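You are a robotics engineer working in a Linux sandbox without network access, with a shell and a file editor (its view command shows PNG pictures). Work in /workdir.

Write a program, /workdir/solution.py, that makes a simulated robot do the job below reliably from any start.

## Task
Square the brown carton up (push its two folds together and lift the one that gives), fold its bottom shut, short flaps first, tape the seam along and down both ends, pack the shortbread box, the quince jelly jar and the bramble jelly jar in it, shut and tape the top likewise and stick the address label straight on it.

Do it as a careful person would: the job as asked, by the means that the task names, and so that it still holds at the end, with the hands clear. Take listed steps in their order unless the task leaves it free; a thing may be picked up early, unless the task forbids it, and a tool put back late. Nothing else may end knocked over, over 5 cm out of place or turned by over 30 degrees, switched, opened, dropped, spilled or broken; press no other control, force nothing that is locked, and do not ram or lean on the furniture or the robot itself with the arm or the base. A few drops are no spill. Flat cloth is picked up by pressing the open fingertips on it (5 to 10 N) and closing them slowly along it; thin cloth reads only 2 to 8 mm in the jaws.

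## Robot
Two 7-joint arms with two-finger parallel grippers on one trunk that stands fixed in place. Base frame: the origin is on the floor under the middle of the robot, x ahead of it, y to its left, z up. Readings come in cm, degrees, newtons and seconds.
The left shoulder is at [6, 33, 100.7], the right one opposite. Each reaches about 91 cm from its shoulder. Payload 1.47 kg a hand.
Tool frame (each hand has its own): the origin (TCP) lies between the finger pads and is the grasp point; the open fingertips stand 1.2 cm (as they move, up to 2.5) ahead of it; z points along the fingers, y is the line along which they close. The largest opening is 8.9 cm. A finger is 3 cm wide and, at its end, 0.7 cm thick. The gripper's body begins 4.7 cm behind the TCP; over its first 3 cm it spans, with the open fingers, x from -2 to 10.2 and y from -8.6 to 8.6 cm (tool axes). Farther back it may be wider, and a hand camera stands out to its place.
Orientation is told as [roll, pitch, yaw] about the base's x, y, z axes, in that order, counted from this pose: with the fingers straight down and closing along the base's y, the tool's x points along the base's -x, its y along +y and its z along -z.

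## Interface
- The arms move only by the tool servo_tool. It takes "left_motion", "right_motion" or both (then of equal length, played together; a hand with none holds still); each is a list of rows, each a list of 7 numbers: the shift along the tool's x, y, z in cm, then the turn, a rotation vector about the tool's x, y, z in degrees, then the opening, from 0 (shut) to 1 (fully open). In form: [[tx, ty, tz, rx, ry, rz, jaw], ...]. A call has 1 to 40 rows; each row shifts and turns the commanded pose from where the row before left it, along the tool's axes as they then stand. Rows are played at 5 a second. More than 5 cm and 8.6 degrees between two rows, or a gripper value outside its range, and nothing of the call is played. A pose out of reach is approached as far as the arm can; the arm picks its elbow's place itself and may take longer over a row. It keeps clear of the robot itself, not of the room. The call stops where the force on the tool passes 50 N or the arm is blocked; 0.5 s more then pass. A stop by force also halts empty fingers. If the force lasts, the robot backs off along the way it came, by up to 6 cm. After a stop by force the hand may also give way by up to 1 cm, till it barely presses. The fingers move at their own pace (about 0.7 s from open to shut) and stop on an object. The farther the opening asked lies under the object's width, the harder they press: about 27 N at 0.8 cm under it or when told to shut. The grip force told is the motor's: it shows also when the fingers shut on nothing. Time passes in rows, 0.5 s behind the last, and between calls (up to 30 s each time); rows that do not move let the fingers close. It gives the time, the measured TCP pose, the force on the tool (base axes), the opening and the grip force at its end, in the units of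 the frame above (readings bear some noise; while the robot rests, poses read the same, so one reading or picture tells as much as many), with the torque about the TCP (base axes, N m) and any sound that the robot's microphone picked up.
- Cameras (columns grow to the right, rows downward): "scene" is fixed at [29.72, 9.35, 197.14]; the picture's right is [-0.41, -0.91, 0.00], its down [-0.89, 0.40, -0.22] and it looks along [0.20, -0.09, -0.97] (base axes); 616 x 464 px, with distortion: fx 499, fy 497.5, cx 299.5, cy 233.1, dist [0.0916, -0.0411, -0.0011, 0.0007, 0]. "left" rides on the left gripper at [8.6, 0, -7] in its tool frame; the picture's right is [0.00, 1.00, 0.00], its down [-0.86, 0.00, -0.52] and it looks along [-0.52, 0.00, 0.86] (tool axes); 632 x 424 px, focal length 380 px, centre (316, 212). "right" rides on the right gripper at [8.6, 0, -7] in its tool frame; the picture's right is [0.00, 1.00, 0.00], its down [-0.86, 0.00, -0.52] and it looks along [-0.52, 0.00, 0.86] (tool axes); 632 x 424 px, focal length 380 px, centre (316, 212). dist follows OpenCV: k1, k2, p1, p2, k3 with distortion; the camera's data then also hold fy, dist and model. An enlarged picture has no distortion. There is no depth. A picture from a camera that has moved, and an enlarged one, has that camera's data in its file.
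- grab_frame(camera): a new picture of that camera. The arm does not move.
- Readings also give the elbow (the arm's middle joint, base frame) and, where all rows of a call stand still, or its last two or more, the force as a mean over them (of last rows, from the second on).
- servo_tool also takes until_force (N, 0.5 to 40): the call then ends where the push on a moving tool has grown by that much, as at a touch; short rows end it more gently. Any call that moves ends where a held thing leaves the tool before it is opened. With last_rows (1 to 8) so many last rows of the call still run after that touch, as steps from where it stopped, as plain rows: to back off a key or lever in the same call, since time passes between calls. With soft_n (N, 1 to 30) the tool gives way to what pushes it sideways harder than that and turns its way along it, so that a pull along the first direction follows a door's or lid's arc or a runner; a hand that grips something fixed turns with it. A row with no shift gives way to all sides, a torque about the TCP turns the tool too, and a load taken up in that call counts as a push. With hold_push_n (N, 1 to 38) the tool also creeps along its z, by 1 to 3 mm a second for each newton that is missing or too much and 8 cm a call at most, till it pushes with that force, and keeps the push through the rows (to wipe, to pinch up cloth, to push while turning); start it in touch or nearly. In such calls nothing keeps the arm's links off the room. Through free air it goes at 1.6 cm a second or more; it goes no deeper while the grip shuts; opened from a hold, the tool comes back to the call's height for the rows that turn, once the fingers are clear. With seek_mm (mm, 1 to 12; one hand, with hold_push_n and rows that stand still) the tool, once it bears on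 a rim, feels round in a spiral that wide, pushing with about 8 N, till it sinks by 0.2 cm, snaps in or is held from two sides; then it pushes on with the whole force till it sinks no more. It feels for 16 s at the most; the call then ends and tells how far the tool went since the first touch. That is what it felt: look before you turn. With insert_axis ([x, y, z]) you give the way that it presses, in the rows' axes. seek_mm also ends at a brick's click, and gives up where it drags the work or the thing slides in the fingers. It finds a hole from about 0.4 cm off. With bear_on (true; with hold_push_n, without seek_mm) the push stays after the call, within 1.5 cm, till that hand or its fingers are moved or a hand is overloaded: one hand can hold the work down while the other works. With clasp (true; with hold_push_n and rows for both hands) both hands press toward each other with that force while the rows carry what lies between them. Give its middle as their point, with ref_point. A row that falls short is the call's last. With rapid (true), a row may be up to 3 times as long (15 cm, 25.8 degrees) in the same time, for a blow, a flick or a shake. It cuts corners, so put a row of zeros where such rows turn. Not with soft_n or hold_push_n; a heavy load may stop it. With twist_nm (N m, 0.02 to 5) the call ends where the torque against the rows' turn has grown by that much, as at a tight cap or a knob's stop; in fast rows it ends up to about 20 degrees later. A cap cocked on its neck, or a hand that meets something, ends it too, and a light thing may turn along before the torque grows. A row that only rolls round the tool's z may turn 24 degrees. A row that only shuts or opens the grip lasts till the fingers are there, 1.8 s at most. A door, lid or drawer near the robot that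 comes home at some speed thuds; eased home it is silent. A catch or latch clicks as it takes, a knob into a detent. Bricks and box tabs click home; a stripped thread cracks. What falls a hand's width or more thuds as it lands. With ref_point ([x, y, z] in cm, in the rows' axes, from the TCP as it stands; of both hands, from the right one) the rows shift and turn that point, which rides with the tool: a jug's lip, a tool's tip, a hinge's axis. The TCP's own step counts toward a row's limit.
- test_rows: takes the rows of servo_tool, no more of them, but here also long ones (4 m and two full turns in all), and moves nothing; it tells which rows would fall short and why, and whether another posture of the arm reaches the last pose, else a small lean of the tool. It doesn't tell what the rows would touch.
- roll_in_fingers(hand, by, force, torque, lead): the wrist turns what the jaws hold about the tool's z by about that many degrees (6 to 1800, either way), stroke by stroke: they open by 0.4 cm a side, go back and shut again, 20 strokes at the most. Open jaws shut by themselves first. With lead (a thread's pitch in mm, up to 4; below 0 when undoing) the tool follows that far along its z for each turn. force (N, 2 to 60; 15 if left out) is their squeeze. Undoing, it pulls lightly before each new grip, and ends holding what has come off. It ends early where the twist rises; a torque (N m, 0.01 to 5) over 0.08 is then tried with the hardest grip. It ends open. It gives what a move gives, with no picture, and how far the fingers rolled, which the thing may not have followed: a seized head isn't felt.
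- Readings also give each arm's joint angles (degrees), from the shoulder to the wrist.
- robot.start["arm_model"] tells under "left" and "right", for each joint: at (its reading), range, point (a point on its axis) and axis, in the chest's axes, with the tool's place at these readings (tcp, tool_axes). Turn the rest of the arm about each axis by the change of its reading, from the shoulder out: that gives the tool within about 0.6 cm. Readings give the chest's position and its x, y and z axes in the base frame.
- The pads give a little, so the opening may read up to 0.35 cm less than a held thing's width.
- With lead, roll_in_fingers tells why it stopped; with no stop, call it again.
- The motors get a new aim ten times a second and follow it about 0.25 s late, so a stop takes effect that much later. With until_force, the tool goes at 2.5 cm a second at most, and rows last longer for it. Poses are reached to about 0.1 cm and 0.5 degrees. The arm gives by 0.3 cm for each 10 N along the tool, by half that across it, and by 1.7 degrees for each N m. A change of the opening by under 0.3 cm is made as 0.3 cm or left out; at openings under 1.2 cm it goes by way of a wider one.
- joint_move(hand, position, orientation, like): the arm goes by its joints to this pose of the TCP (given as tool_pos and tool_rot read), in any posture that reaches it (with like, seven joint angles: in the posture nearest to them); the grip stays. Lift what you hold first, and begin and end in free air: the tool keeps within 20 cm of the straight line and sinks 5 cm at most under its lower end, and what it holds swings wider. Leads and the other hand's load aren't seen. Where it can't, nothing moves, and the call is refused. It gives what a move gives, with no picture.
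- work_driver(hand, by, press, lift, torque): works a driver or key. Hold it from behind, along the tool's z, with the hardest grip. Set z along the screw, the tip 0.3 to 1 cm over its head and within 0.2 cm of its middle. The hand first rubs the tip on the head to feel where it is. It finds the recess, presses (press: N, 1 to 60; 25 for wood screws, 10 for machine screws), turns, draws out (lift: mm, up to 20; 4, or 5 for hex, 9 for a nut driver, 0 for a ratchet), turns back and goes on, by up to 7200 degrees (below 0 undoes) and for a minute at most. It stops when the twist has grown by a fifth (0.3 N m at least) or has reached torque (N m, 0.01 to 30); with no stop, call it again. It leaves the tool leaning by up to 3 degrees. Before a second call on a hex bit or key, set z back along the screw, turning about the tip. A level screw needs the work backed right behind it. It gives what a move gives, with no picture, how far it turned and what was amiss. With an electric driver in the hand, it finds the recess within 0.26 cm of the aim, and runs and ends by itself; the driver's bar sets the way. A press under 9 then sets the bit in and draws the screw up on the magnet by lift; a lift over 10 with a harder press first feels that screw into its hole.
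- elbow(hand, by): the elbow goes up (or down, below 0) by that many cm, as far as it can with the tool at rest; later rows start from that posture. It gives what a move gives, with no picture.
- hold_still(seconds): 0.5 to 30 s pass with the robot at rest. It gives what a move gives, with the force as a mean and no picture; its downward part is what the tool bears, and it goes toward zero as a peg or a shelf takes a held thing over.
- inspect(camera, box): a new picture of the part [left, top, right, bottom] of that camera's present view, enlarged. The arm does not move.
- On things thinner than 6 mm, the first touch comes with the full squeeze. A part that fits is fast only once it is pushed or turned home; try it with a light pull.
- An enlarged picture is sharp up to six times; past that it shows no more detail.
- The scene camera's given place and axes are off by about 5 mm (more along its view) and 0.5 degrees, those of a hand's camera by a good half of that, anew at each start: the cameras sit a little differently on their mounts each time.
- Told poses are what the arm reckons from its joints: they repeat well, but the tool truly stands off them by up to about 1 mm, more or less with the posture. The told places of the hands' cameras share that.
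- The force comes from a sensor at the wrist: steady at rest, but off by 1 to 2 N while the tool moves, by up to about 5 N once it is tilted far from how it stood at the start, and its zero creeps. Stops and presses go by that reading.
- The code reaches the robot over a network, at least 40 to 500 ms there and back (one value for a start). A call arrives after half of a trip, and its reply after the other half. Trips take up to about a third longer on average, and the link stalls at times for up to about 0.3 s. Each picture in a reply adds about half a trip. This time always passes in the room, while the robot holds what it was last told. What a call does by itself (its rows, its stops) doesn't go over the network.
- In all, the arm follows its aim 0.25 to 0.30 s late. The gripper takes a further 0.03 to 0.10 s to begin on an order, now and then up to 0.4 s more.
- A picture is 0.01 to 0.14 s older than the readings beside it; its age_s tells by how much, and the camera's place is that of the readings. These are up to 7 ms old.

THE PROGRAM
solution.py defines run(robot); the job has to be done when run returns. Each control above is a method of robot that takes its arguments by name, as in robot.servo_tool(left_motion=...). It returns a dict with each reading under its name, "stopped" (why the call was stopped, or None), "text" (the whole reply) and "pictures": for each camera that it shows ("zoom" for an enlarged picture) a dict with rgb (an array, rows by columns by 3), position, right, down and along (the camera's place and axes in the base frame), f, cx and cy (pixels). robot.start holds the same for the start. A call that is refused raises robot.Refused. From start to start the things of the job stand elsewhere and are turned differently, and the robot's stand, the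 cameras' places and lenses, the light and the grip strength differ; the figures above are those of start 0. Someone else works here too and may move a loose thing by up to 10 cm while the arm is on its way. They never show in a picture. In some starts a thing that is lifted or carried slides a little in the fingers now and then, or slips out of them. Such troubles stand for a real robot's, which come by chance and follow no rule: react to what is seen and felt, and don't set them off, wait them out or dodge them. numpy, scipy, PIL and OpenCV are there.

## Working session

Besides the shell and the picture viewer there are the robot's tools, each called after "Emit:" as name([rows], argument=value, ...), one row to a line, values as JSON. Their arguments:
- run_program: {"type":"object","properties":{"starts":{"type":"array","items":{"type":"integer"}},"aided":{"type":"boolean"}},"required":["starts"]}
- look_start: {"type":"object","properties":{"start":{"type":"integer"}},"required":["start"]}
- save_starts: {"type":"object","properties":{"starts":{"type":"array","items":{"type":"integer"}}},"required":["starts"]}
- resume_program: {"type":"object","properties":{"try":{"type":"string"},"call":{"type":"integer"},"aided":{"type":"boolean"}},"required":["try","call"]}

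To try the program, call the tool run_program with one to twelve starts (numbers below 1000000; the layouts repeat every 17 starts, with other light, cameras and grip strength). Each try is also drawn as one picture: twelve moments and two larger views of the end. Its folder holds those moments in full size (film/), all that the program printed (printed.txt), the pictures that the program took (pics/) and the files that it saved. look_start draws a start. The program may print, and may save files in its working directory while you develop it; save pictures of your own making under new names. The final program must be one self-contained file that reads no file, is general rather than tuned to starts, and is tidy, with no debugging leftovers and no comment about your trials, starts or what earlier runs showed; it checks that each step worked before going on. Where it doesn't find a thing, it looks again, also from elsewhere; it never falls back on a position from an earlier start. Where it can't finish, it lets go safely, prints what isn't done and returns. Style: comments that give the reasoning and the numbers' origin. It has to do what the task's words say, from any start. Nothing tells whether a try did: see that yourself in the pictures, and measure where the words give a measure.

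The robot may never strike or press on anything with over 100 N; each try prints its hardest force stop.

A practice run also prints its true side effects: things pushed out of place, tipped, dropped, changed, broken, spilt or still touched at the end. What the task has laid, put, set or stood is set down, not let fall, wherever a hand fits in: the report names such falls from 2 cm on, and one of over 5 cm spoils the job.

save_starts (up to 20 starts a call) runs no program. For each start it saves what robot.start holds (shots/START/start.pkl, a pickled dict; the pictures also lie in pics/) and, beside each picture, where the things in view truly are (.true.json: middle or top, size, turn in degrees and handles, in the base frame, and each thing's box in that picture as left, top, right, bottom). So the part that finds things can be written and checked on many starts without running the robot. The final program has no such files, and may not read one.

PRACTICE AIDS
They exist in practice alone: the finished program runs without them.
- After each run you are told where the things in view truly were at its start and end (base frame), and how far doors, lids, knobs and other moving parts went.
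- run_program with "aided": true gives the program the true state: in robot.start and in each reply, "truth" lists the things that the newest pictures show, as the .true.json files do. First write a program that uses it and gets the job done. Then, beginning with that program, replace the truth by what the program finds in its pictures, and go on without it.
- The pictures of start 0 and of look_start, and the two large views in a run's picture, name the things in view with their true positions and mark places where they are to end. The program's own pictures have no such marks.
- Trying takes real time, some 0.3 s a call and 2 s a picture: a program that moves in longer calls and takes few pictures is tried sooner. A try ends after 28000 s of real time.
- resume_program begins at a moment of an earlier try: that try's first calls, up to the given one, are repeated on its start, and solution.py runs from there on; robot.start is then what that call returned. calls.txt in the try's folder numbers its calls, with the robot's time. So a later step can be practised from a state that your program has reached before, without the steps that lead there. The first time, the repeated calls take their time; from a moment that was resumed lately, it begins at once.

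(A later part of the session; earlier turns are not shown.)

```bash
cd /workdir && sed -n 1,480p src/p3_job.py
```

```text
# ---------------------------------------------------------------- the job

TABLE_HEIGHT = 74.0  # a standard bench; the first touch makes it exact
WORK_X = 61.5  # the carton is well on the table here, and both arms reach all its sides
CROSSWISE = -90  # the carton's yaw when its length runs from left to right
GOOD_MATCH = 0.72  # a true fit gives over 0.85, one on another thing under 0.6

# width is where the fingers grip, radius covers the footprint, lean is how far the hand leans
# on it, and slot is its place in the carton: along, across, and the hand's yaw to the carton.
Good = namedtuple("Good", "name shape width height radius lean slot")
GOODS = (Good("shortbread box", SHORTBREAD, 5.0, 4.5, 6.0, 0, (3.3, 0.0, 180)),
         Good("quince jelly jar", QUINCE, 4.5, 6.0, 2.6, 8, (-3.3, 2.95, 180)),
         Good("bramble jelly jar", BRAMBLE, 4.5, 6.0, 2.6, 8, (-3.3, -2.95, 0)))
UPRIGHT_REACH = 69.5  # from the shoulder, with the fingers straight down and the elbow still bent

# The gun is held from above near the front of its handle, close to its centre of weight;
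# held otherwise it swivels in the fingers. The roller's axle is given in the tool's frame.
GUN_GRIP = vec(2.8, 0, 3.1)
ROLLER = vec(-20.5, -3.17, 0.2)
ROLLER_RADIUS = 1.2
TAPING_JOINTS = (-40, 45, 50, 105, -30, -45, 15)  # the wrist bent back: it then gets along the whole seam
TAPE_DOWN = 4.2  # how far the tape goes down the ends: nearly half the wall


def carton_axes(yaw):
    """Along the carton, to the robot's right, and across it, away from the robot."""
    return heading(yaw), heading(yaw + 90)


def clasp(middle, yaw, gap, pitch, toe):
    """Both hands with their fingertips gap outside the short walls, toed in toward middle.

    Two spread fingertips a side hold the carton against turning between them.
    """
    along, across = carton_axes(yaw)
    poses = {}
    for hand, out, lift, inward in zip(HANDS, (-along, along), np.broadcast_to(pitch, 2), np.broadcast_to(toe, 2)):
        forward = across * sind(lift) - UP * cosd(lift)
        axes = frame(forward * cosd(inward) - out * sind(inward), out)
        poses[hand] = tips_at(middle + out * (END + gap) + axes[:, 0] * HALF_FINGER, axes, 0.4)
    return poses


def gun_grasp(gun):
    return Pose(gun.at + turn(UP, gun.yaw) @ GUN_GRIP, frame(-UP, -heading(gun.yaw)), 0.6)


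def together(stations):
    return {hand: [poses[hand] for poses in stations] for hand in HANDS}


class Job:
    def __init__(self, robot):
        self.robot = robot
        self.arms = Arms(robot)
        self.table = TABLE_HEIGHT
        self.mounts = {hand: np.zeros(6) for hand in HANDS}
        self.views = []  # the newest pictures of the carton, while it has not been touched since
        self.carton = self.gun = self.gun_home = self.label = None
        self.goods = {}
        self.free = None  # the plan's cells where the table is bare
        self.put_back = None  # takes what a hand carries back to where it came from

    # ------------------------------------------------------------ looking

    def picture(self, hand):
        return View(self.robot.grab_frame(camera=hand)["pictures"][hand], self.mounts[hand])

    def look(self, **poses):
        """A picture from each of these poses; the hands then go back to their starting posture."""
        views = []
        for hand, pose in poses.items():
            self.arms.ready("right" if hand == "left" else "left")
            self.arms.travel(hand, pose)
            views.append(self.picture(hand))
        self.arms.ready(hand)
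        return views

    def stand_aside(self, hand, room=36):
        side = 1 if hand == "left" else -1
        y = side * max(side * self.carton.at[1] + room, 30)
        self.arms.travel(hand, Pose(vec(48, y, self.table + 37), rpy(0, 10, 180)))

    def overview(self, y):
        """High over the table's front edge: the picture takes in a strip 80 cm wide."""
        return camera_at(vec(48, y, self.table + 50), vec(60, y, self.table))

    def search(self, shape, name, hand, views=(), **limits):
        """Finds a thing anywhere on the table, with further overviews if the given ones fail."""
        side = 1 if hand == "left" else -1
        for y in (None, 30, 55, 8, 42):
            if y is not None:
                views = self.look(**{hand: self.overview(side * y)})
            if views:
                found = find(views, shape, self.table, vec(WORK_X, views[0].eye[1]), **limits)
                if found.match > GOOD_MATCH:
                    return found
        raise Failed(f"the {name} is not to be seen")

    def carton_view(self, hand):
        """From the front and the side, so that the upright corners stand against the table."""
        x, y = min(self.carton.at[0], 66), self.carton.at[1]
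        side = 1 if hand == "left" else -1
        return camera_at(vec(x - 17, y + 17 * side, self.table + 46), vec(x - 3, y + 2 * side, self.table + 6))

    def see_carton(self, *shapes):
        """Finds the carton in whichever of these stances fits best, and returns that one's number."""
        for again in (False, True):
            if again or not self.views:
                self.views = self.look(**{hand: self.carton_view(hand) for hand in HANDS})
            fits = [find(self.views, shape, self.table, self.carton.at, CROSSWISE, 30, 80) for shape in shapes]
            best = int(np.argmax([found.match for found in fits]))
            moved = flat_distance(fits[best].at, self.carton.at)
            if fits[best].match > GOOD_MATCH / 2:
                self.carton = fits[best]
            if fits[best].match > GOOD_MATCH and (again or moved < 12):
                return best
        raise Failed("the carton does not stand as it should")

    def survey(self):
        for hand in sorted(HANDS, key=lambda h: flat_distance(self.arms.aim[h].at, READY[h]), reverse=True):
            self.arms.ready(hand)
        views = self.look(left=self.overview(28), right=self.overview(-30))
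        self.free = sum(view.plan(view.masks["table"], self.table) for view in views) > 0.5
        self.carton = self.search(FLAT, "flat carton", "left", views, yaw=CROSSWISE, yaw_range=80)
        for good in GOODS:
            self.goods[good] = self.search(good.shape, good.name, "left", views[:1])
        self.gun = self.search(GUN, "tape gun", "right", views[1:])
        self.label = self.search(LABEL, "label", "right", views[1:])

    def feel_table(self):
        """Touches the table's top on the clear spot nearest to the middle of the work."""
        room = cv2.distanceTransform(self.free.astype(np.uint8), cv2.DIST_L2, 5) * PLAN_STEP
        far = np.hypot(PLAN_X[:, None] - 58, PLAN_Y[None] - self.gun.at[1] - 6)
        i, j = np.unravel_index(np.argmin(far + 1000 * (room < 3)), far.shape)
        hand = "left" if PLAN_Y[j] > 0 else "right"
        down = tips_at(vec(PLAN_X[i], PLAN_Y[j], self.table), rpy(0, 0, 180), 0)
        self.arms.travel(hand, shifted(down, UP * 18))
        self.arms.go(hand, shifted(down, UP * 4))
        if not self.arms.go(hand, shifted(down, -UP * 2), step=0.3, touch=3):
            raise Setback("the table is not where it was seen")
        felt = self.arms.measured(hand).at[2] - down.at[2]
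        self.arms.shift(hand, UP * 18)
        self.arms.ready(hand)
        self.table += felt

    # ------------------------------------------------------------ trying and checking

    def achieve(self, done, action, tries=3):
        """Repeats an action until a look shows that it has worked."""
        trouble = "it did not come out right"
        for _ in range(tries):
            if done():
                return
            try:
                self.views = []
                action()
            except Setback as setback:
                trouble = str(setback)
                self.withdraw()
        if not done():
            raise Failed(trouble)

    def attempt(self, action, *arguments, tries=3):
        """Repeats an action that checks itself."""
        for _ in range(tries):
            try:
                return action(*arguments)
            except Setback as setback:
                trouble = str(setback)
                self.views = []
                self.withdraw()
        raise Failed(trouble)

    def withdraw(self):
        """Brings both hands clear and empty. What one of them still carries goes back to its place."""
        arms = self.arms
        for hand in sorted(HANDS, key=lambda h: h == arms.carrying):
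            with contextlib.suppress(Setback):  # the other hand may still come clear
                if hand == arms.carrying:
                    self.put_back()
                here = arms.measured(hand)
                if here.at[2] < self.table + 26:
                    back = shifted(here, UP * 1.5 - here.axes[:, 2] * 4)
                    arms.go(hand, back, shifted(back, UP * max(0, self.table + 28 - back.at[2])), step=2)
                if arms.carrying:
                    self.stand_aside(hand, 50)
        for hand in HANDS:
            with contextlib.suppress(Setback):
                arms.ready(hand)

    # ------------------------------------------------------------ making room

    def work_y(self, beside_gun):
        """So far left of the gun's handle, but no farther right than the left arm reaches."""
        return max(self.gun.at[1] + beside_gun, -5)

    def in_the_way(self, x, y, radius):
        """Whether the flat carton, or the left hand at the carton's end, will pass over this spot.

        The hand and its camera stand out 28 cm from the carton's middle when it clasps.
        """
        hand = (x - radius < WORK_X + 5) & (y - radius < self.work_y(31) + 28)
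        card = (x - radius < WORK_X + 12) & (y - radius < self.work_y(32.5) + 13)
        return hand | card

    def extra_lean(self, good, at):
        """Leaning the hand brings the wrist nearer to the shoulder, for things beyond upright reach."""
        beyond = flat_distance(at, SHOULDER["left"]) - UPRIGHT_REACH
        return max(0, math.degrees(math.asin(np.clip(beyond / WRIST, -1, 0.7))) - good.lean)

    def needs_parking(self, good):
        found = self.goods[good]
        ends = [0] if good.shape.period == 0 else [-3.5, 3.5]  # the box counts as two discs
        discs = [found.at + heading(found.yaw) * end for end in ends]
        return self.extra_lean(good, found.at) > 1 or any(self.in_the_way(x, y, 2.8) for x, y, _ in discs)

    def parking_spot(self, good):
        """The nearest clear spot out of the way, and the height at which the good can get there."""
        x, y = np.meshgrid(PLAN_X, PLAN_Y, indexing="ij")
        start = self.goods[good].at
        room = cv2.distanceTransform(self.free.astype(np.uint8), cv2.DIST_L2, 5) * PLAN_STEP
        reach = np.hypot(x - SHOULDER["left"][0], y - SHOULDER["left"][1])
        usable = (room > good.radius + 2) & (reach < UPRIGHT_REACH - 1) & ~self.in_the_way(x, y, good.radius + 0.7)
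        length = np.maximum(np.hypot(x - start[0], y - start[1]), 0.1)
        crossed = np.zeros_like(usable)
        for other, found in self.goods.items():
            if other is not good:
                dx, dy = found.at[:2] - start[:2]
                usable &= np.hypot(x - found.at[0], y - found.at[1]) > good.radius + other.radius + 3
                share = np.clip(((x - start[0]) * dx + (y - start[1]) * dy) / length ** 2, 0, 1)
                crossed |= (np.hypot((x - start[0]) * share - dx, (y - start[1]) * share - dy)
                            < good.radius + other.radius + 1.5)
        if not usable.any():
            raise Failed(f"there is no room to put the {good.name} aside")
        best = np.unravel_index(np.argmin(np.where(usable, length + 10 * crossed, np.inf)), x.shape)
        return vec(x[best], y[best], self.table), 8 if crossed[best] else 2

    def mark_free(self, good):
        at = self.goods[good].at
        self.free |= (np.hypot(PLAN_X[:, None] - at[0], PLAN_Y[None] - at[1]) < good.radius + 3) & (
            PLAN_X[:, None] > PLAN_X[self.free.sum(1) > 40][0])

    def make_room(self):
        for good in sorted(GOODS, key=lambda g: -self.goods[g].at[1]):
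            self.achieve(lambda: not self.needs_parking(good), lambda: self.park(good))

    def park(self, good):
        start = self.pick(good)
        self.mark_free(good)
        spot, lift = self.parking_spot(good)
        end = start._replace(at=vec(*spot[:2], start.at[2]))
        self.arms.go("left", within_reach("left", shifted(start, UP * lift)), shifted(end, UP * lift), step=2)
        self.set_down(good, end)
        self.goods[good] = self.goods[good]._replace(at=spot)
        self.hover(good)
        self.arms.go("left", within_reach("left", shifted(self.arms.aim["left"], UP * 8)))

    # ------------------------------------------------------------ handling the goods

    def grasp_pose(self, good):
        """The left hand's pose on the good, and its axes once the good hangs square in the jaws."""
        found = self.goods[good]
        outward = bearing(found.at - SHOULDER["left"])
        if good.shape.period:
            yaw = outward + wrap(found.yaw - outward, 180)
        else:
            def clear(yaw):  # the open fingers stand 3.5 to 4.7 cm from the jar's axis
                fingers = [found.at + heading(yaw + 90) * side for side in (-4.1, 4.1)]
                return min([4.5] + [flat_distance(f, o.at) for f in fingers for g, o in self.goods.items() if g is not good])
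            yaw = max((outward + d for d in (0, 25, -25, 50, -50, 75)), key=clear)
        extra = self.extra_lean(good, found.at)
        axes = turn(np.cross(heading(outward), UP), extra) @ rpy(0, good.lean, 180 + yaw)
        at = vec(*found.at[:2], self.table + good.height + 0.6)  # high, to keep the hand above the flaps
        return Pose(at, axes, (good.width + 2.6) / STROKE), rpy(0, good.lean + extra * cosd(yaw - outward), 180 + yaw)

    def hover(self, good):
        """Brings the left hand over the good and finds it from there, until it stays where it was seen."""
        for _ in range(4):
            grasp, _ = self.grasp_pose(good)
            above = shifted(grasp, -grasp.axes[:, 2] * 9, 1)
            here = self.arms.aim["left"]
            if flat_distance(here.at, above.at) > 5 or np.trace(here.axes.T @ above.axes) < 2:  # turned by 60
                self.arms.go("left", within_reach("left", shifted(here, UP * max(0, self.table + 24 - here.at[2]))))
                self.arms.travel("left", above._replace(at=vec(*above.at[:2], self.table + 26)))
            self.arms.go("left", within_reach("left", above))
            before = self.goods[good]
            found = find([self.picture("left")], good.shape, self.table, before.at, radius=14)
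            if found.match < GOOD_MATCH:
                self.arms.go("left", within_reach("left", shifted(above, UP * 10)))
                self.goods[good] = self.search(good.shape, good.name, "left")
                continue
            self.goods[good] = found
            if flat_distance(found.at, before.at) < 2 and abs(wrap(found.yaw - before.yaw, 180)) < 30:
                return
        raise Setback(f"the {good.name} does not stay in its place")

    def pick(self, good):
        """Grips the good. Returns the hand's pose there, turned so that the good hangs upright."""
        self.hover(good)
        grasp, axes = self.grasp_pose(good)
        self.arms.go("left", shifted(grasp, -grasp.axes[:, 2] * 7))
        self.arms.approach(left=[grasp], step=1)
        self.arms.grip("left", (good.width - 1.2) / STROKE)
        if abs(self.arms.width("left") - good.width) > 0.7:
            self.arms.grip("left", 1)
            raise Setback(f"the fingers missed the {good.name}")
        self.arms.carrying = "left"
        start = Pose(grasp.at, axes)

        def put_back():
            here, high = self.arms.aim["left"], self.table + 26
            way = shifted(here, UP * max(0, high - here.at[2])), shifted(start, UP * (high - start.at[2])), shifted(start, UP * 2)
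            self.arms.go("left", *[within_reach("left", pose) for pose in way], step=3)
            self.set_down(good, start)
        self.put_back = put_back
        return start

    def set_down(self, good, pose, rise=9):
        """Lowers the good until it stands, lets go and lifts the hand."""
        self.arms.go("left", shifted(pose, -UP * 0.8), step=0.3, touch=3)
        self.arms.carrying = None
        self.arms.grip("left", (good.width + 1) / STROKE)
        self.arms.go("left", within_reach("left", shifted(self.arms.aim["left"], UP * rise)), step=2)

    def slot(self, good):
        along, across = carton_axes(self.carton.yaw)
        return self.carton.at + along * good.slot[0] + across * good.slot[1] + UP * 2 * BOARD

    def is_packed(self, good):
        """Whether the good's colour shows in the carton's mouth, on a patch of 3 square cm at least."""
        view, = self.look(left=camera_at(self.carton.at + vec(-4, 2, 44), self.carton.at))
        mouth = block((0, 0, 2 * SHUT_END), (LENGTH, WIDTH, 0)) @ turn(UP, self.carton.yaw).T + self.carton.at
        pixels = np.sum(silhouette(view.size, [view.project(mouth)]) & view.masks[good.shape.colour])
        return pixels * (40 / view.focal) ** 2 > 3

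    def pack(self, good):
        """Lowers the good into its slot.

        The hand is nearly as wide as the carton is long, so the slots lie near the middle. Its
        camera stays outside the nearest long flap, and its lean keeps its body inside that flap.
        """
        arms = self.arms
        self.see_carton(standing(SHUT_END))
        self.views = []
        if good not in self.goods:
            self.goods[good] = self.search(good.shape, good.name, "left")
        if self.extra_lean(good, self.goods[good].at) > 1:
            self.park(good)
        start = self.pick(good)
        first, last = bearing(start.axes[:, 0]) + 180, self.carton.yaw + 90 + good.slot[2]
        end = Pose(self.slot(good) + UP * (start.at[2] - self.table), rpy(0, good.lean, last))
        clear = UP * (SHUT_END + OPEN_END + 2)  # over the standing flaps
        inward = (self.carton.at - self.slot(good)) * vec(0.5, 0.5, 0)
        between = Pose((start.at + end.at) / 2 + clear, rpy(0, good.lean, (first + last) / 2))
        way = shifted(start, UP * 3), shifted(start, clear), between, shifted(end, clear + inward)
        arms.go("left", *[within_reach("left", pose) for pose in way], step=3, swing=7)
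        for nudge in (0, 0.5, -0.5):  # the carton's width is the tight measure
            target = shifted(end, carton_axes(self.carton.yaw)[1] * nudge)
            arms.go("left", shifted(target, UP * 11 + inward), shifted(target, UP * 8), shifted(target, UP * 1.2),
                    step=1, touch=5)
            if arms.aim["left"].at[2] < target.at[2] + 2:
                self.set_down(good, target, rise=20)
                del self.goods[good]
                return
            arms.shift("left", UP * 4, step=2)
        arms.go("left", shifted(end, clear + inward), between, step=3)
        raise Setback(f"the {good.name} does not go into its place")

    # ------------------------------------------------------------ squaring the carton

    def flat_is_placed(self):
        self.see_carton(FLAT)
        goal = vec(WORK_X, self.work_y(32.5))
        return flat_distance(self.carton.at, goal) < 1.5 and abs(self.carton.yaw - CROSSWISE) < 7

    def place_flat(self):
        """Slides the flat carton, under two fingertips, to where both hands reach its folds."""
        arms, yaw = self.arms, self.carton.yaw
        start = self.carton.at + heading(yaw) * WIDTH / 2
        end = vec(WORK_X, self.work_y(32.5) - WIDTH / 2, self.table)
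        hand = min(HANDS, key=lambda h: flat_distance(SHOULDER[h], (start + end) / 2))
        spin = CROSSWISE - yaw
        self.stand_aside("right" if hand == "left" else "left")
        on_top = tips_at(start + UP * 2 * BOARD, turn(UP, -spin / 2) @ rpy(0, 15, 180), 1)
        arms.travel(hand, shifted(on_top, UP * 18))
        arms.go(hand, shifted(on_top, UP * 9))
        zero = arms.force(hand)
        if not arms.go(hand, shifted(on_top, -UP * 0.5), step=0.5, touch=5) or arms.aim[hand].at[2] > on_top.at[2] + 1.5:
            raise Setback("the fingers did not come down on the flat carton")
        arms.press(hand, UP, 13, zero)  # both fingertips have to bear, to turn it
        pressed = arms.aim[hand]
        arms.go(hand, *[Pose(start + (end - start) * s + turn(UP, spin * s) @ (pressed.at - start),
                             turn(UP, spin * s) @ pressed.axes) for s in np.linspace(0, 1, 5)], step=2, swing=5)
        arms.shift(hand, UP * 16)

    def calibrate(self):
        """Sees the flat carton from three sides with each camera, and corrects the cameras' mounts."""
        middle = self.carton.at + heading(self.carton.yaw) * WIDTH / 2
        views = list(self.views)
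        for back, aside, height, spin in ((9, 22, 42, 75), (12, 14, 40, -25)):
            views += self.look(**{hand: camera_at(middle + vec(-back, aside * side, height), middle + vec(-1, 4 * side, 0),
                                                  heading(-spin * side)) for hand, side in zip(HANDS, (1, -1))})
        found = fit(views, FLAT, self.table, vec(*self.carton.at[:2], self.carton.yaw), list(self.mounts.values()))
        if found.match < GOOD_MATCH:  # the carton has been moved meanwhile
            for mount in self.mounts.values():
                mount[:] = 0
            raise Setback("the pictures of the flat carton do not agree")
        self.carton = found

    def square(self):
        """Pushes the two folds together and lifts the right one, which gives.

        The left fingertips brace the left fold. The creases spring back by 45 degrees, so the
        right hand leans the carton on, past square, as far as the creases go.
        """
        arms, origin = self.arms, self.carton.at
        along, across = carton_axes(self.carton.yaw)
        give = 0.103  # cm that each arm yields sideways to one newton, at this reach
        first, left_fold = self.carton.form[0], -LENGTH / 2
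        slide = 10 if first < 10 else 0  # it is let slide to the right, to keep the left hand off the goods

        def brace(s, tilt=6, z=0.0):
            axes = frame(along * sind(tilt) - UP * cosd(tilt), -along)
            corner = origin + along * s + UP * (z + 2 * HALF_FINGER * sind(tilt) - 0.05)
            return tips_at(corner + axes[:, 0] * HALF_FINGER, axes, 0.5)

        def lifter(s, z, tilt=13, gap=6):
            """The right hand with the pad of its outer finger at s and z."""
            axes = frame(-along * sind(tilt) - UP * cosd(tilt), across)
            pad = origin + along * s + UP * z
            return tips_at(pad - (along * cosd(tilt) - UP * sind(tilt)) * gap / 2, axes, gap / STROKE)

        def astride(skew, slid, push, down, tilt, gap=3.5):
            """The right hand astride the lifted fold: one fingertip on each wall."""
            r = WIDTH - gap * sind(tilt) / sind(skew) * min(1, (skew - 16) / 45)
            return lifter(slid + LENGTH / 2 + r * cosd(skew) + BOARD * sind(skew) - push,
                          2 * BOARD + r * sind(skew) - down, tilt, gap)

        def station(skew, slack=0.0, up=0.0):
            """Both hands at that skew. The push that it takes falls as the walls rise."""
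            force, slid, tilt, gap = (np.interp(skew, (25, 35, 45, 65, 85), column) for column in (
                (17, 12, 10, 8, 6), vec(0, 0.1, 0.3, 0.7, 1) * slide, (14, 18, 22, 28, 30), (6, 5.5, 5, 4, 3.5)))
            push = -slack or force * give
            lean = max(6, skew - 64)  # the brace leans away from the rising wall
            rise = 2 * HALF_FINGER * sind(lean) * cosd(skew) / sind(skew) if skew > 60 else 0
            return {"left": brace(slid + left_fold + push + rise - 0.3 * sind(skew), lean, up),
                    "right": astride(skew, slid, push, -up, tilt, gap)}

        def flat_station(angle, push, up=0.0):
            return {"left": brace(left_fold + push, z=up),
                    "right": lifter(LENGTH / 2 + WIDTH * cosd(angle) - push, 2 * BOARD + WIDTH * sind(angle) + up)}

        if first < 10:
            arms.move(**together([flat_station(0, -1, up) for up in (16, 9)]))
            arms.approach(**together([flat_station(0, -1, 1.2)]), step=1)
            arms.move(**together([flat_station(0, -1, 0.05)]), step=0.6)
            push = 26 * give  # the pad has to carry the fold by friction alone at first
            arms.move(**together([flat_station(0, push)]), step=0.6)
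            arms.move(**together([flat_station(angle, push) for angle in (8, 16)]), step=0.5)
        else:  # an earlier attempt has left it half open
            arms.move(**together([station(first, 2, up) for up in (18, 9)]))
            arms.approach(**together([station(first, 2, 1.2)]), step=1)
            arms.move(**together([station(first, 1.5, 0.05)]), step=0.6)
        # The jaws lag behind the arms, so each stretch is a call of its own.
        for stretch in ((25, 35, 45, 55, 65), (75, 85, 92)):
            if stretch[-1] > first:
                arms.move(**together([station(skew) for skew in stretch if skew > first]), step=1.2)
        # From here the right hand alone holds the carton, by pressing it onto the table.
        arms.go("right", astride(92, slide, 0.6, 1.3, 30), step=0.6)
        arms.go("left", brace(slide - 11.8, 28), brace(slide - 14, 28, 3), brace(slide - 17, 10, 20), step=2)
        arms.go("left", Pose(vec(45, origin[1] + 24, self.table + 28), rpy(0, 0, 180)))
        for last in (107, 122, 137):
            arms.go("right", *[astride(a, slide, 0.5, np.interp(a, (92, 115, 148), (1.3, 0.7, 0.4)), min(30, 90 - a / 2))
                               for a in (last - 10, last - 5, last)], step=1)
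        arms.go("right", *[astride(a, slide, 0, 0, min(30, 90 - a / 2)) for a in (128, 117, 105, 92)],
                astride(88, slide, -2, -4, 30), astride(88, slide, -4, -12, 20), step=1.5)
        self.carton = self.carton._replace(at=origin + along * slide)
```

```bash
cd /workdir && sed -n 481,960p src/p3_job.py
```

```text
    # ------------------------------------------------------------ turning and moving the carton

    def tumble(self, goal, ahead, below):
        """Clasps the short walls and turns the carton's near side up.

        ahead and below are how far it reaches from the walls' middle, away from the robot and down.
        """
        arms, yaw = self.arms, self.carton.yaw
        along, across = carton_axes(yaw)
        offset, toe, pitch, squeeze = 1.5, 45, 65, 0.9  # the offset keeps the hands clear of the table
        start = self.carton.at + UP * (below + offset) - across * offset
        if below == SIDE:  # on its side it may still lean
            start += along * (below + offset) * cosd(self.carton.form[0])
        end = vec(*goal, self.table + ahead + offset - 0.1)
        arms.move(**together([clasp(start + UP * 16 - across * 3, yaw, 4, 30, toe), clasp(start + UP * 8, yaw, 3, pitch, toe)]))
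        arms.approach(**together([clasp(start, yaw, 2, pitch, toe)]), step=1)
        self.squeeze(clasp(start, yaw, -squeeze, pitch, toe))
        stations = []
        for s in np.linspace(0, 1, 7):  # the lowest corner stays 1.2 cm above the table
            height = self.table + (below + offset) * cosd(90 * s) + (ahead + offset) * sind(90 * s) + 1.2
            stations.append(clasp(vec(*(start + (end - start) * s)[:2], height), yaw + (CROSSWISE - yaw) * s,
                                  -squeeze, pitch - 90 * s, toe))
        self.carton = self.carton._replace(at=vec(*goal, self.table))
        arms.move(**together(stations + [clasp(end, CROSSWISE, -squeeze, pitch - 90, toe)]), step=1.5)
        arms.move(**together([clasp(end, CROSSWISE, 1, pitch - 90, toe)]), step=0.7)
        arms.move(**together([clasp(end, CROSSWISE, 3, pitch - 90, toe), clasp(end + UP * 16, CROSSWISE, 5, 0, toe)]))

    def squeeze(self, poses):
        """Closes the clasp, and checks that both hands feel the carton between them."""
        arms = self.arms
        before = {hand: arms.force(hand) for hand in HANDS}
        arms.move(**together([poses]), step=0.8)
        apart = unit(poses["left"].at - poses["right"].at)
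        felt = [(arms.force(hand) - before[hand]) @ apart * side for hand, side in zip(HANDS, (1, -1))]
        if not 2 < np.mean(felt) < 22:
            arms.move(**{hand: [shifted(poses[hand], apart * side * 4)] for hand, side in zip(HANDS, (1, -1))}, step=1)
            raise Setback("the hands did not get hold of the carton")

    def turn_over(self, before, after, ahead, below):
        def goal():
            return WORK_X + 1, self.work_y(31)  # it settles a little toward the robot
        self.achieve(lambda: self.see_carton(before, after) == 1, lambda: self.tumble(goal(), ahead, below))

    def bring(self, stances, y, yaw):
        """Has the carton, which is in one of these upright stances, stand at that place and yaw."""
        goal = vec(WORK_X, y, self.table)

        def there():
            self.see_carton(*stances)
            return flat_distance(self.carton.at, goal) < 2.5 and abs(self.carton.yaw - yaw) < 5
        self.achieve(there, lambda: self.carry(goal, yaw, stances[0].level + 0.8))

    def carry(self, goal, yaw, height):
        arms, start, first = self.arms, self.carton.at + UP * height, self.carton.yaw
        end, squeeze = goal + UP * height, 0.7

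        def station(middle, yaw, gap):  # these leans suit both arms at any yaw that is needed
            return clasp(middle, yaw, gap, (15, 50), (40, 35))
        arms.move(**together([station(start + UP * 18, first, 4), station(start + UP * 10, first, 3)]))
        arms.approach(**together([station(start + UP * 3, first, 2.5), station(start, first, 1.5)]), step=1)
        self.squeeze(station(start, first, -squeeze))
        self.carton = self.carton._replace(at=goal)
        arms.move(**together([station(start + (end - start) * s + UP, first + (yaw - first) * s, -squeeze)
                              for s in np.linspace(0, 1, 6)] + [station(end - UP * 0.1, yaw, -squeeze)]), step=1.5)
        arms.move(**together([station(end, yaw, 1)]), step=0.7)
        arms.move(**together([station(end, yaw, 2.5), station(end + UP * 18, yaw, 4)]))

    # ------------------------------------------------------------ folding the flaps

    def at_mouth(self, foot):
        """Gives points by their place outward from the middle, across and up from the short flaps' creases."""
        along, across = carton_axes(self.carton.yaw)
        middle = self.carton.at + UP * (foot + SHORT_WALL / 2)
        outward = {"left": -along, "right": along}
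        return outward, across, lambda hand, out, x, z: middle + outward[hand] * out + across * x + UP * z

    def fold_short_flaps(self, foot):
        """Pushes both short flaps in, past level, which takes most of the spring out of their creases."""
        outward, across, point = self.at_mouth(foot)

        def poke(angle, r, up=0.0):
            """Both hands' shut fingertips on the flaps at that angle, r from the creases."""
            off = BOARD + 0.65 * abs(cosd(angle + 20))  # the board, and half the fingertips
            s, z = LENGTH / 2 - r * sind(angle) + off * cosd(angle), r * cosd(angle) + off * sind(angle) + up
            return {hand: tips_at(point(hand, s, 0, z), frame(-UP * cosd(20) - out * sind(20), across), 0)
                    for hand, out in outward.items()}
        self.arms.move(**together([poke(-30, 6, 12), poke(-30, 6, 6)]))
        self.arms.approach(**together([poke(-25, 6)]), step=1)
        # The fingertips slide toward the creases, so that their friction holds the carton down.
        self.arms.move(**together([poke(angle, r) for angle, r in ((-5, 5.5), (15, 4.9), (30, 4.5), (45, 4.2), (60, 4.0),
                                                                   (80, 3.9), (100, 3.9), (110, 3.9))]), step=0.8)
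        self.arms.move(**together([poke(110, 3.9, 6), poke(-20, 6, 6), poke(-30, 6, 12)]), step=1.5)

    def fold_long_flaps(self, foot):
        """Folds the far and then the near long flap over the short ones.

        A long flap jams on a short one that has sprung up. So each hand comes in from its end
        with the jaws spread, holds its short flap down with one finger, and closes the other
        finger over the long flap. The two hands' sideways pushes cancel.
        """
        arms = self.arms
        outward, across, point = self.at_mouth(foot)

        def span(hand, near, far, down):
            """The hand with the lower inner corners of its fingertips at near and far."""
            under = np.cross(unit(far - near), outward[hand])
            under *= -np.sign(under[2])
            axes = frame(under * cosd(66) - outward[hand] * sind(66), under)  # flatter, the camera meets the wall
            jaw = min(1, np.linalg.norm(far - near) / STROKE)
            return tips_at((near + far) / 2 - axes[:, 0] * HALF_FINGER - UP * down, axes, jaw)

        def on_flap(angle, r):
            """Across and up, for a point outside the far flap, r from its crease."""
            return (WIDTH / 2 - r * sind(angle) + BOARD * cosd(angle), 0.4 + r * cosd(angle) + BOARD * sind(angle))

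        def spread(hand, out, z, down=0.0, roll=8):
            near = point(hand, out, -1.1, z)
            return span(hand, near, near + (across * cosd(roll) + UP * sind(roll)) * STROKE, down)

        def far_flap(hand, angle, r, z=-0.4, down=1.5):
            return span(hand, point(hand, 8.5, -1.1, z), point(hand, 8.5, *on_flap(angle, r)), down)

        def near_flap(hand, angle, r, down=2.0, out=8):
            x, z = on_flap(angle, r)
            return span(hand, point(hand, out, -x, z), point(hand, out, 1.3, 0.85), down)

        def both(pose, *stations):
            return {hand: [pose(hand, *station) for station in stations] for hand in HANDS}

        arms.move(**both(spread, (17, 12), (16, 6)))
        arms.approach(**both(spread, (15, 2.6), (8.5, 2.6)), step=1)
        arms.move(**both(spread, (8.5, -0.4, 1.5, 12)), step=0.8)
        # The jaws lag behind the arms, so each stretch is a call of its own.
        for stretch in ([(-15, 2.3), (0, 2.5), (15, 3.0), (30, 3.4)], [(45, 3.6), (60, 3.5)],
                        [(75, 3.4), (88, 3.4)], [(90, 3.4, 1.6, 1)]):
            arms.move(**both(far_flap, *stretch), step=0.5, swing=3)
        for hand in HANDS:  # one hand at a time changes its hold; the other keeps the far flap down
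            here = arms.aim[hand]
            arms.go(hand, shifted(here, UP * 2.5), shifted(here, UP * 2.5 + outward[hand] * 6))
            arms.go(hand, *[near_flap(hand, -25, 2.4, -1, 14)] * 3)
            arms.go(hand, near_flap(hand, -25, 2.4, -1), step=2)
            arms.go(hand, near_flap(hand, -22, 2.4), step=0.5)
        for stretch in ([(0, 3.2), (15, 3.9), (30, 4.3)], [(45, 4.3), (60, 4.0)], [(75, 3.6), (90, 3.3)]):
            arms.move(**both(near_flap, *stretch), step=0.5, swing=3)
        arms.move(**{hand: [shifted(arms.aim[hand], UP * z + outward[hand] * s) for z, s in ((3, 0), (5, 1), (7, 7), (16, 9))]
                     for hand in HANDS}, step=1.5)

    def fold_shut(self, foot):
        opened, started, shut = standing(foot), standing(foot, 0, 55, 10), standing(foot, 52, 85, 10)
        self.bring([opened], self.work_y(31), CROSSWISE)
        self.achieve(lambda: self.see_carton(opened, started) == 1, lambda: self.fold_short_flaps(foot))
        self.achieve(lambda: self.see_carton(started, shut) == 1, lambda: self.fold_long_flaps(foot))

    # ------------------------------------------------------------ the tape gun

    def gun_way(self, gun):
        """From over the gun's place till it points at the robot, and the arm's posture at the place.

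        The last joint is near an end of its travel there, so the hand turns half round away from that end.
        """
        over = within_reach("right", shifted(gun_grasp(gun), UP * 24, 0))
        outward = bearing(over.at - SHOULDER["right"])
        off = wrap(outward - gun.yaw)
        sense = -1 if off > -1 else 1
        y = max(over.at[1] - 4, -48)
        way = [over, Pose(vec(62, y, self.table + 30), rpy(0, 0, 90 * sense)), Pose(vec(60, y, self.table + 35), rpy(0, 0, 180))]
        return way, (outward, 20, 0, 80, 0, 80, np.clip(off + 180 * sense, -165, 165))

    def pick_gun(self):
        arms = self.arms
        for _ in range(4):
            before = self.gun
            arms.travel("right", shifted(gun_grasp(before), UP * 22, 1), self.gun_way(before)[1])
            arms.go("right", shifted(gun_grasp(before), UP * 11, 1))
            self.gun = find([self.picture("right")], GUN, self.table, before.at, before.yaw, 14, 40)
            seen = self.gun.match > GOOD_MATCH
            if seen and flat_distance(self.gun.at, before.at) < 2 and abs(wrap(self.gun.yaw - before.yaw)) < 10:
                break
            arms.shift("right", UP * 11)
            if not seen:
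                self.gun = self.search(GUN, "tape gun", "right")
        else:
            raise Setback("the tape gun does not stay in its place")
        grasp = gun_grasp(self.gun)
        arms.go("right", shifted(grasp, UP * 7))
        arms.approach(right=[grasp], step=1)
        arms.grip("right", 0)
        if abs(arms.width("right") - 2.0) > 0.6:
            arms.grip("right", 0.6)
            raise Setback("the fingers missed the gun's handle")
        arms.carrying, self.put_back = "right", self.return_gun
        self.gun_home = self.gun_home or self.gun
        way = self.gun_way(self.gun)[0]
        arms.go("right", shifted(grasp, UP * 4), way[0], step=2)
        arms.go("right", *way[1:], swing=6)

    def return_gun(self):
        """Lays the gun down where it was first taken up, from wherever the hand is."""
        arms, grasp, here = self.arms, gun_grasp(self.gun_home), self.arms.aim["right"]
        way = self.gun_way(self.gun_home)[0]
        if here.axes[2, 2] > -0.9:  # the gun hangs, at the carton
            arms.shift("right", UP * max(0, self.table + 46 - here.at[2]))
            arms.travel("right", way[-1])
        else:
            way = way[:1 + np.argmax([np.trace(pose.axes.T @ here.axes) for pose in way])]
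        arms.go("right", *way[::-1], swing=6)
        arms.go("right", shifted(grasp, UP * 7), step=2)
        arms.go("right", shifted(grasp, -UP * 0.3), step=0.4, touch=10)  # enough to level it if it droops
        arms.carrying = None
        arms.grip("right", 0.6)
        arms.shift("right", UP * 22)
        arms.ready("right")
        self.gun = self.gun_home

    def run_tape(self, foot):
        """Rolls the tape up the right end, along the seam and down the left end, and cuts it.

        The tape takes where the roller presses with over 4 N. The left hand holds the carton all
        the while: ahead of the roller at first, then behind it.
        """
        arms = self.arms
        top = self.carton.at + UP * (foot + SHUT_END)
        ahead = -heading(self.carton.yaw)
        wall = END + ROLLER_RADIUS
        place = vec(0, 0, 0)  # the roller's aim: along the seam, above the top, and the gun's lean

        def gun_at(s, z, lean):
            barrel, side = ahead * sind(lean) - UP * cosd(lean), np.cross(UP, ahead)
            axes = frame(-side, -barrel)
            # At the first end the wrist hangs low; skewing the gun lifts it over the label's stand.
            low = self.table + 21 - (top + UP * z - axes @ ROLLER)[2]
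            if lean > 0 and low > 0:
                axes = turn(ahead, math.degrees(math.asin(low / WRIST))) @ axes
            return Pose(top + ahead * s + UP * z - axes @ ROLLER, axes)

        def roll(*stations, step=0.7, swing=3):
            arms.go("right", *[gun_at(*station) for station in stations], step=step, swing=swing)
            place[:] = stations[-1]

        def bear(normal, force, stiffness):
            gone = arms.press("right", ahead * normal[0] + UP * normal[1], force, zero, stiffness)
            place[:2] -= vec(*normal) * gone

        def hold(pose, force):
            arms.go("left", shifted(pose, UP * 12), shifted(pose, UP * 5))
            arms.go("left", shifted(pose, UP * 1.5), step=1)
            arms.go("left", shifted(pose, -UP * 0.3), step=0.7)
            arms.press("left", UP, force, left_zero)
            arms.shift("left", (arms.force("left") - left_zero) * vec(0.08, 0.08, 0))  # eases the sideways push
            arms.press("left", UP, force, left_zero)

        # The spread fingertips come down on both long flaps at once.
        axes = frame(-UP * cosd(40) - ahead * sind(40), ahead)
        first_hold = tips_at(top + ahead * 9 - axes[:, 0] * HALF_FINGER, axes, 0.5)
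        arms.travel("right", gun_at(-wall - 8, 11, 25), TAPING_JOINTS)
        arms.travel("left", shifted(first_hold, UP * 16))
        left_zero = arms.force("left")
        hold(first_hold, 15)

        # A steep lean keeps the wall's push from prying the jaws open; the roll must clear the table.
        lean = 60 if foot > SHUT_END else 52
        roll((-wall - 5, 6, 45), step=3, swing=6)
        roll((-wall - 2.5, -TAPE_DOWN, lean), step=2)
        roll((-wall - 0.8, -TAPE_DOWN, lean))
        zero = arms.force("right")
        arms.heard.clear()
        bear((-1, 0), 6.5, 12)
        roll((place[0], -2.4, lean))
        bear((-1, 0), 6.5, 12)
        here = arms.measured("right")
        error = (here.at + here.axes @ ROLLER - top) @ ahead + wall
        roll((place[0], -0.8, lean))
        roll((error - 11.5, 0.1, lean), (error - 11.1, 0.65, lean - 5), (error - 10.5, 0.9, lean - 12), (error - 10, 1, 0), step=0.4)
        for s in (-10, -4, 2):
            if s > -10:
                roll((s, place[1], -9), step=1)  # at this lean the push passes through the grip
            bear((0, 1), 9, 20)

        # The tape now holds the flaps. The left hand makes way, and comes back over the gun.
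        here = arms.aim["left"]
        aside = Pose(vec(52, top[1] + 50, self.table + 38), rpy(0, 20, 180))
        arms.go("left", shifted(here, UP * 4), shifted(here, UP * 8 + ahead * 4), aside)
        bear((0, 1), 9, 20)
        roll((9, place[1], -9), step=1)
        roll((9, place[1] + 0.25, -40), (9, place[1] + 0.1, -70))
        axes = frame(-UP * cosd(18) - ahead * sind(18), -ahead)
        second_hold = tips_at(top + axes[:, 0] * HALF_FINGER, axes, 1)  # wide, where the walls bear the push
        crossing = Pose(vec(58, top[1] + 20, self.table + 46), axes, 1)
        arms.go("left", crossing, shifted(second_hold, UP * 14))
        left_zero = arms.force("left")
        hold(second_hold, 18)
        bear((0, 1), 5.5, 8)
        roll((error + 10.2, place[1], -70))
        # The roller goes round the last edge with some room, or it catches on the flaps' ends.
        roll((error + 11.3, 1.1, -72), (error + 12.4, 0.5, -80), (error + 12.6, -1.6, -80), step=0.5)
        for z in (-1.6, -3.0, -TAPE_DOWN):
            if z < -1.6:
                roll((place[0], z, -80))
            bear((1, 0), 6, 12)
        # Raising the handle brings the blade against the carton.
        end, before = place[0], len(arms.heard)
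        for lean in (-55, -45, -40, -35):
            roll((end + 0.3, -TAPE_DOWN, lean))
            if "snap" in arms.heard[before:]:
                break
        roll((end + 3.5, -TAPE_DOWN, -45), (end + 3.5, -TAPE_DOWN, -78), step=1.5, swing=6)
        arms.go("left", shifted(arms.aim["left"], UP * 15), crossing, aside)
        roll((end + 3.5, 4, -55), (end - 4, 10, -10), step=3, swing=6)

    def tape_holds(self, foot):
        """Whether tape covers the whole seam, on both flaps, and runs 3 cm down both ends."""
        along, across = carton_axes(self.carton.yaw)
        top = self.carton.at + UP * (foot + SHUT_END)
        ends = {"left": -along, "right": along}
        views = self.look(**{hand: camera_at(top + out * 25 - across * 12 + UP * 25, top + out * 4 - across * 2)
                             for hand, out in ends.items()})

        def taped(view, places, offsets):
            """Tape is more orange than card by 0.7 to 1.1; glare may halve that."""
            orange = view.red - view.blue
            strip, card = (view.sample(orange, view.project(np.array([[p + across * x for x in xs] for p in places])))
                           for xs in (offsets, (-5.3, 5.3)))
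            return strip - card.min(1, keepdims=True) > 0.35

        seam = [top + along * s for s in np.linspace(-9.5, 9.5, 20)]
        covered = np.any([taped(view, seam, (-0.8, 0.8)) for view in views], 0).mean()
        down = [taped(view, [top + out * END - UP * z for z in (1, 2, 3)], (-1, 0, 1)).any(1).all()
                for view, out in zip(views, ends.values())]
        return covered > 0.9 and all(down)

    def tape(self, foot):
        """The seam is set square to the right arm, which then reaches both its ends alike."""
        y = self.work_y(27.5)
        stances = standing(foot, 52, 85, 10), standing(foot, 90, 90, 3)

        def action():
            self.bring(stances, y, bearing(vec(WORK_X, y) - SHOULDER["right"][:2]) - 90)
            self.views = []
            self.pick_gun()
            self.run_tape(foot)
            self.return_gun()

        def done():
            self.bring(stances, self.work_y(31), CROSSWISE)
            return self.tape_holds(foot)
        self.achieve(done, action)

    # ------------------------------------------------------------ the label

    def stick_label(self):
        """Takes the label by its free end and lays it along the near top flap."""
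        arms = self.arms
        self.see_carton(standing(SHUT_END, 90, 90, 3))
        self.views = []
        self.stand_aside("left")
        pinched = 3.2  # from the label's middle to the fingertips

        def pinch(point, along, tilt, jaw):
            return tips_at(point, frame(along * cosd(tilt) - UP * sind(tilt), np.cross(along, UP)), jaw)

        at = self.label.at
        views = self.look(right=camera_at(vec(min(at[0] - 8, 58), at[1], self.table + 34), at + UP * 4))
        self.label = self.search(LABEL, "label", "right", views)
        outward = bearing(self.label.at - SHOULDER["right"])
        along = heading(outward + wrap(self.label.yaw - outward, 180))
        tip = self.label.at + UP * (self.label.form[0] + 0.2) - along * pinched
        start = pinch(tip - along * 6 + UP * 3, along, 20, 0.25)
        arms.travel("right", shifted(start, UP * 12), (outward - 10, 30, 0, 110, 0, -20, 90))
        arms.go("right", start, start)
        arms.approach(right=[pinch(tip - along * 2.5 + UP * 0.4, along, 20, 0.25), pinch(tip, along, 20, 0.25)], step=1)
        arms.grip("right", 0)
        arms.carrying, self.put_back = "right", lambda: None
        arms.go("right", pinch(tip + UP * 6, along, 20, 0), pinch(tip + UP * 18, along, 20, 0), step=1.5)

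        lengthwise, across = carton_axes(self.carton.yaw)
        along = -lengthwise
        middle = self.carton.at + UP * 2 * SHUT_END - across * WIDTH / 4
        tip = middle - along * pinched
        arms.go("right", pinch(vec(56, (tip[1] + self.label.at[1]) / 2, self.table + 26), heading(50), 25, 0),
                pinch(tip + UP * 10, along, 25, 0), swing=6)
        # The hanging end touches first and sticks; the hand then sinks on an arc round it.
        arms.go("right", pinch(tip + UP * 5.4 + along * 1.3, along, 25, 0), step=1)
        arms.go("right", pinch(tip + UP * 4.4 + along * 1.2, along, 25, 0), pinch(tip + UP * 3.1 + along * 0.7, along, 25, 0),
                pinch(tip + UP * 1.6 + along * 0.2, along, 35, 0), step=0.5)

        def dab(s, side=0.0):
            return tips_at(middle + along * s + across * side, frame(-UP * cosd(25) - along * sind(25), across), 0)
        arms.go("left", shifted(dab(8), UP * 14), shifted(dab(4), UP * 2))
        zero = arms.force("left")
        arms.go("left", dab(4), step=0.7)
        depth = arms.press("left", UP, 8, zero)
        arms.carrying = None
        arms.grip("right", 0.15)
        arms.go("right", pinch(tip + UP * 2.6 - along * 3, along, 35, 0.15), pinch(tip + UP * 5 - along * 8, along, 35, 0.15), step=0.7)
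        arms.go("right", pinch(tip + UP * 16 - along * 18, along, 35, 0.15))
        # It is dabbed, not wiped: a wipe would drag the carton along.
        for s in (4.2, 2.1, 0, -2.1, -4.2):
            for side in (-1.2, 1.2):
                arms.go("left", shifted(arms.aim["left"], UP * 2), shifted(dab(s, side), UP * 1.5),
                        shifted(dab(s, side), -UP * (depth + 0.1)), step=0.8)
        arms.shift("left", UP * 14)
        arms.ready("right")

    # ------------------------------------------------------------ all of it

    def prepare(self):
        self.attempt(self.survey)
        self.attempt(self.feel_table)
        self.make_room()

    def square_up(self):
        def lay_out():
            self.achieve(self.flat_is_placed, self.place_flat, tries=4)

        def first_look():
            lay_out()
            self.calibrate()

        def action():
            if self.carton.form[0] < 10:
                lay_out()
            self.square()

        def squared():
            self.see_carton(FLAT, lying(45, 20), SQUARED)
            return self.carton.form[0] > 72  # the clasp and the short flaps do the rest
        self.attempt(first_look)
        self.achieve(squared, action, tries=4)

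    def fold_bottom(self):
        self.turn_over(SQUARED, standing(OPEN_END), OPEN_END, SIDE)
        self.fold_shut(OPEN_END)

    def stand_upright(self):
        on_side = lying(90, 1, far_shut=True)
        self.turn_over(standing(OPEN_END, 90, 90, 3), on_side, SIDE, OPEN_END)
        self.turn_over(on_side, standing(SHUT_END), SHUT_END, SIDE)

    def pack_all(self):
        self.stand_upright()
        for good in GOODS:
            self.achieve(lambda: self.is_packed(good), lambda: self.pack(good))
            self.goods.pop(good, None)

    def steps(self):
        return [("finding the things", self.prepare),
                ("squaring the carton", self.square_up),
                ("folding the bottom", self.fold_bottom),
                ("taping the bottom", lambda: self.tape(OPEN_END)),
                ("packing", self.pack_all),
                ("folding the top", lambda: self.fold_shut(SHUT_END)),
                ("taping the top", lambda: self.tape(SHUT_END)),
                ("sticking the label on", lambda: self.attempt(self.stick_label))]


def run(robot):
    job = Job(robot)
    steps = job.steps()
    for number, (_, step) in enumerate(steps):
        try:
            step()
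        except (Failed, Setback) as trouble:
            job.withdraw()
            print(f"Stopped, since {trouble}. Not done: {', '.join(name for name, _ in steps[number:])}.")
            return
    job.withdraw()
    print("The carton is packed, taped and labelled.")
```

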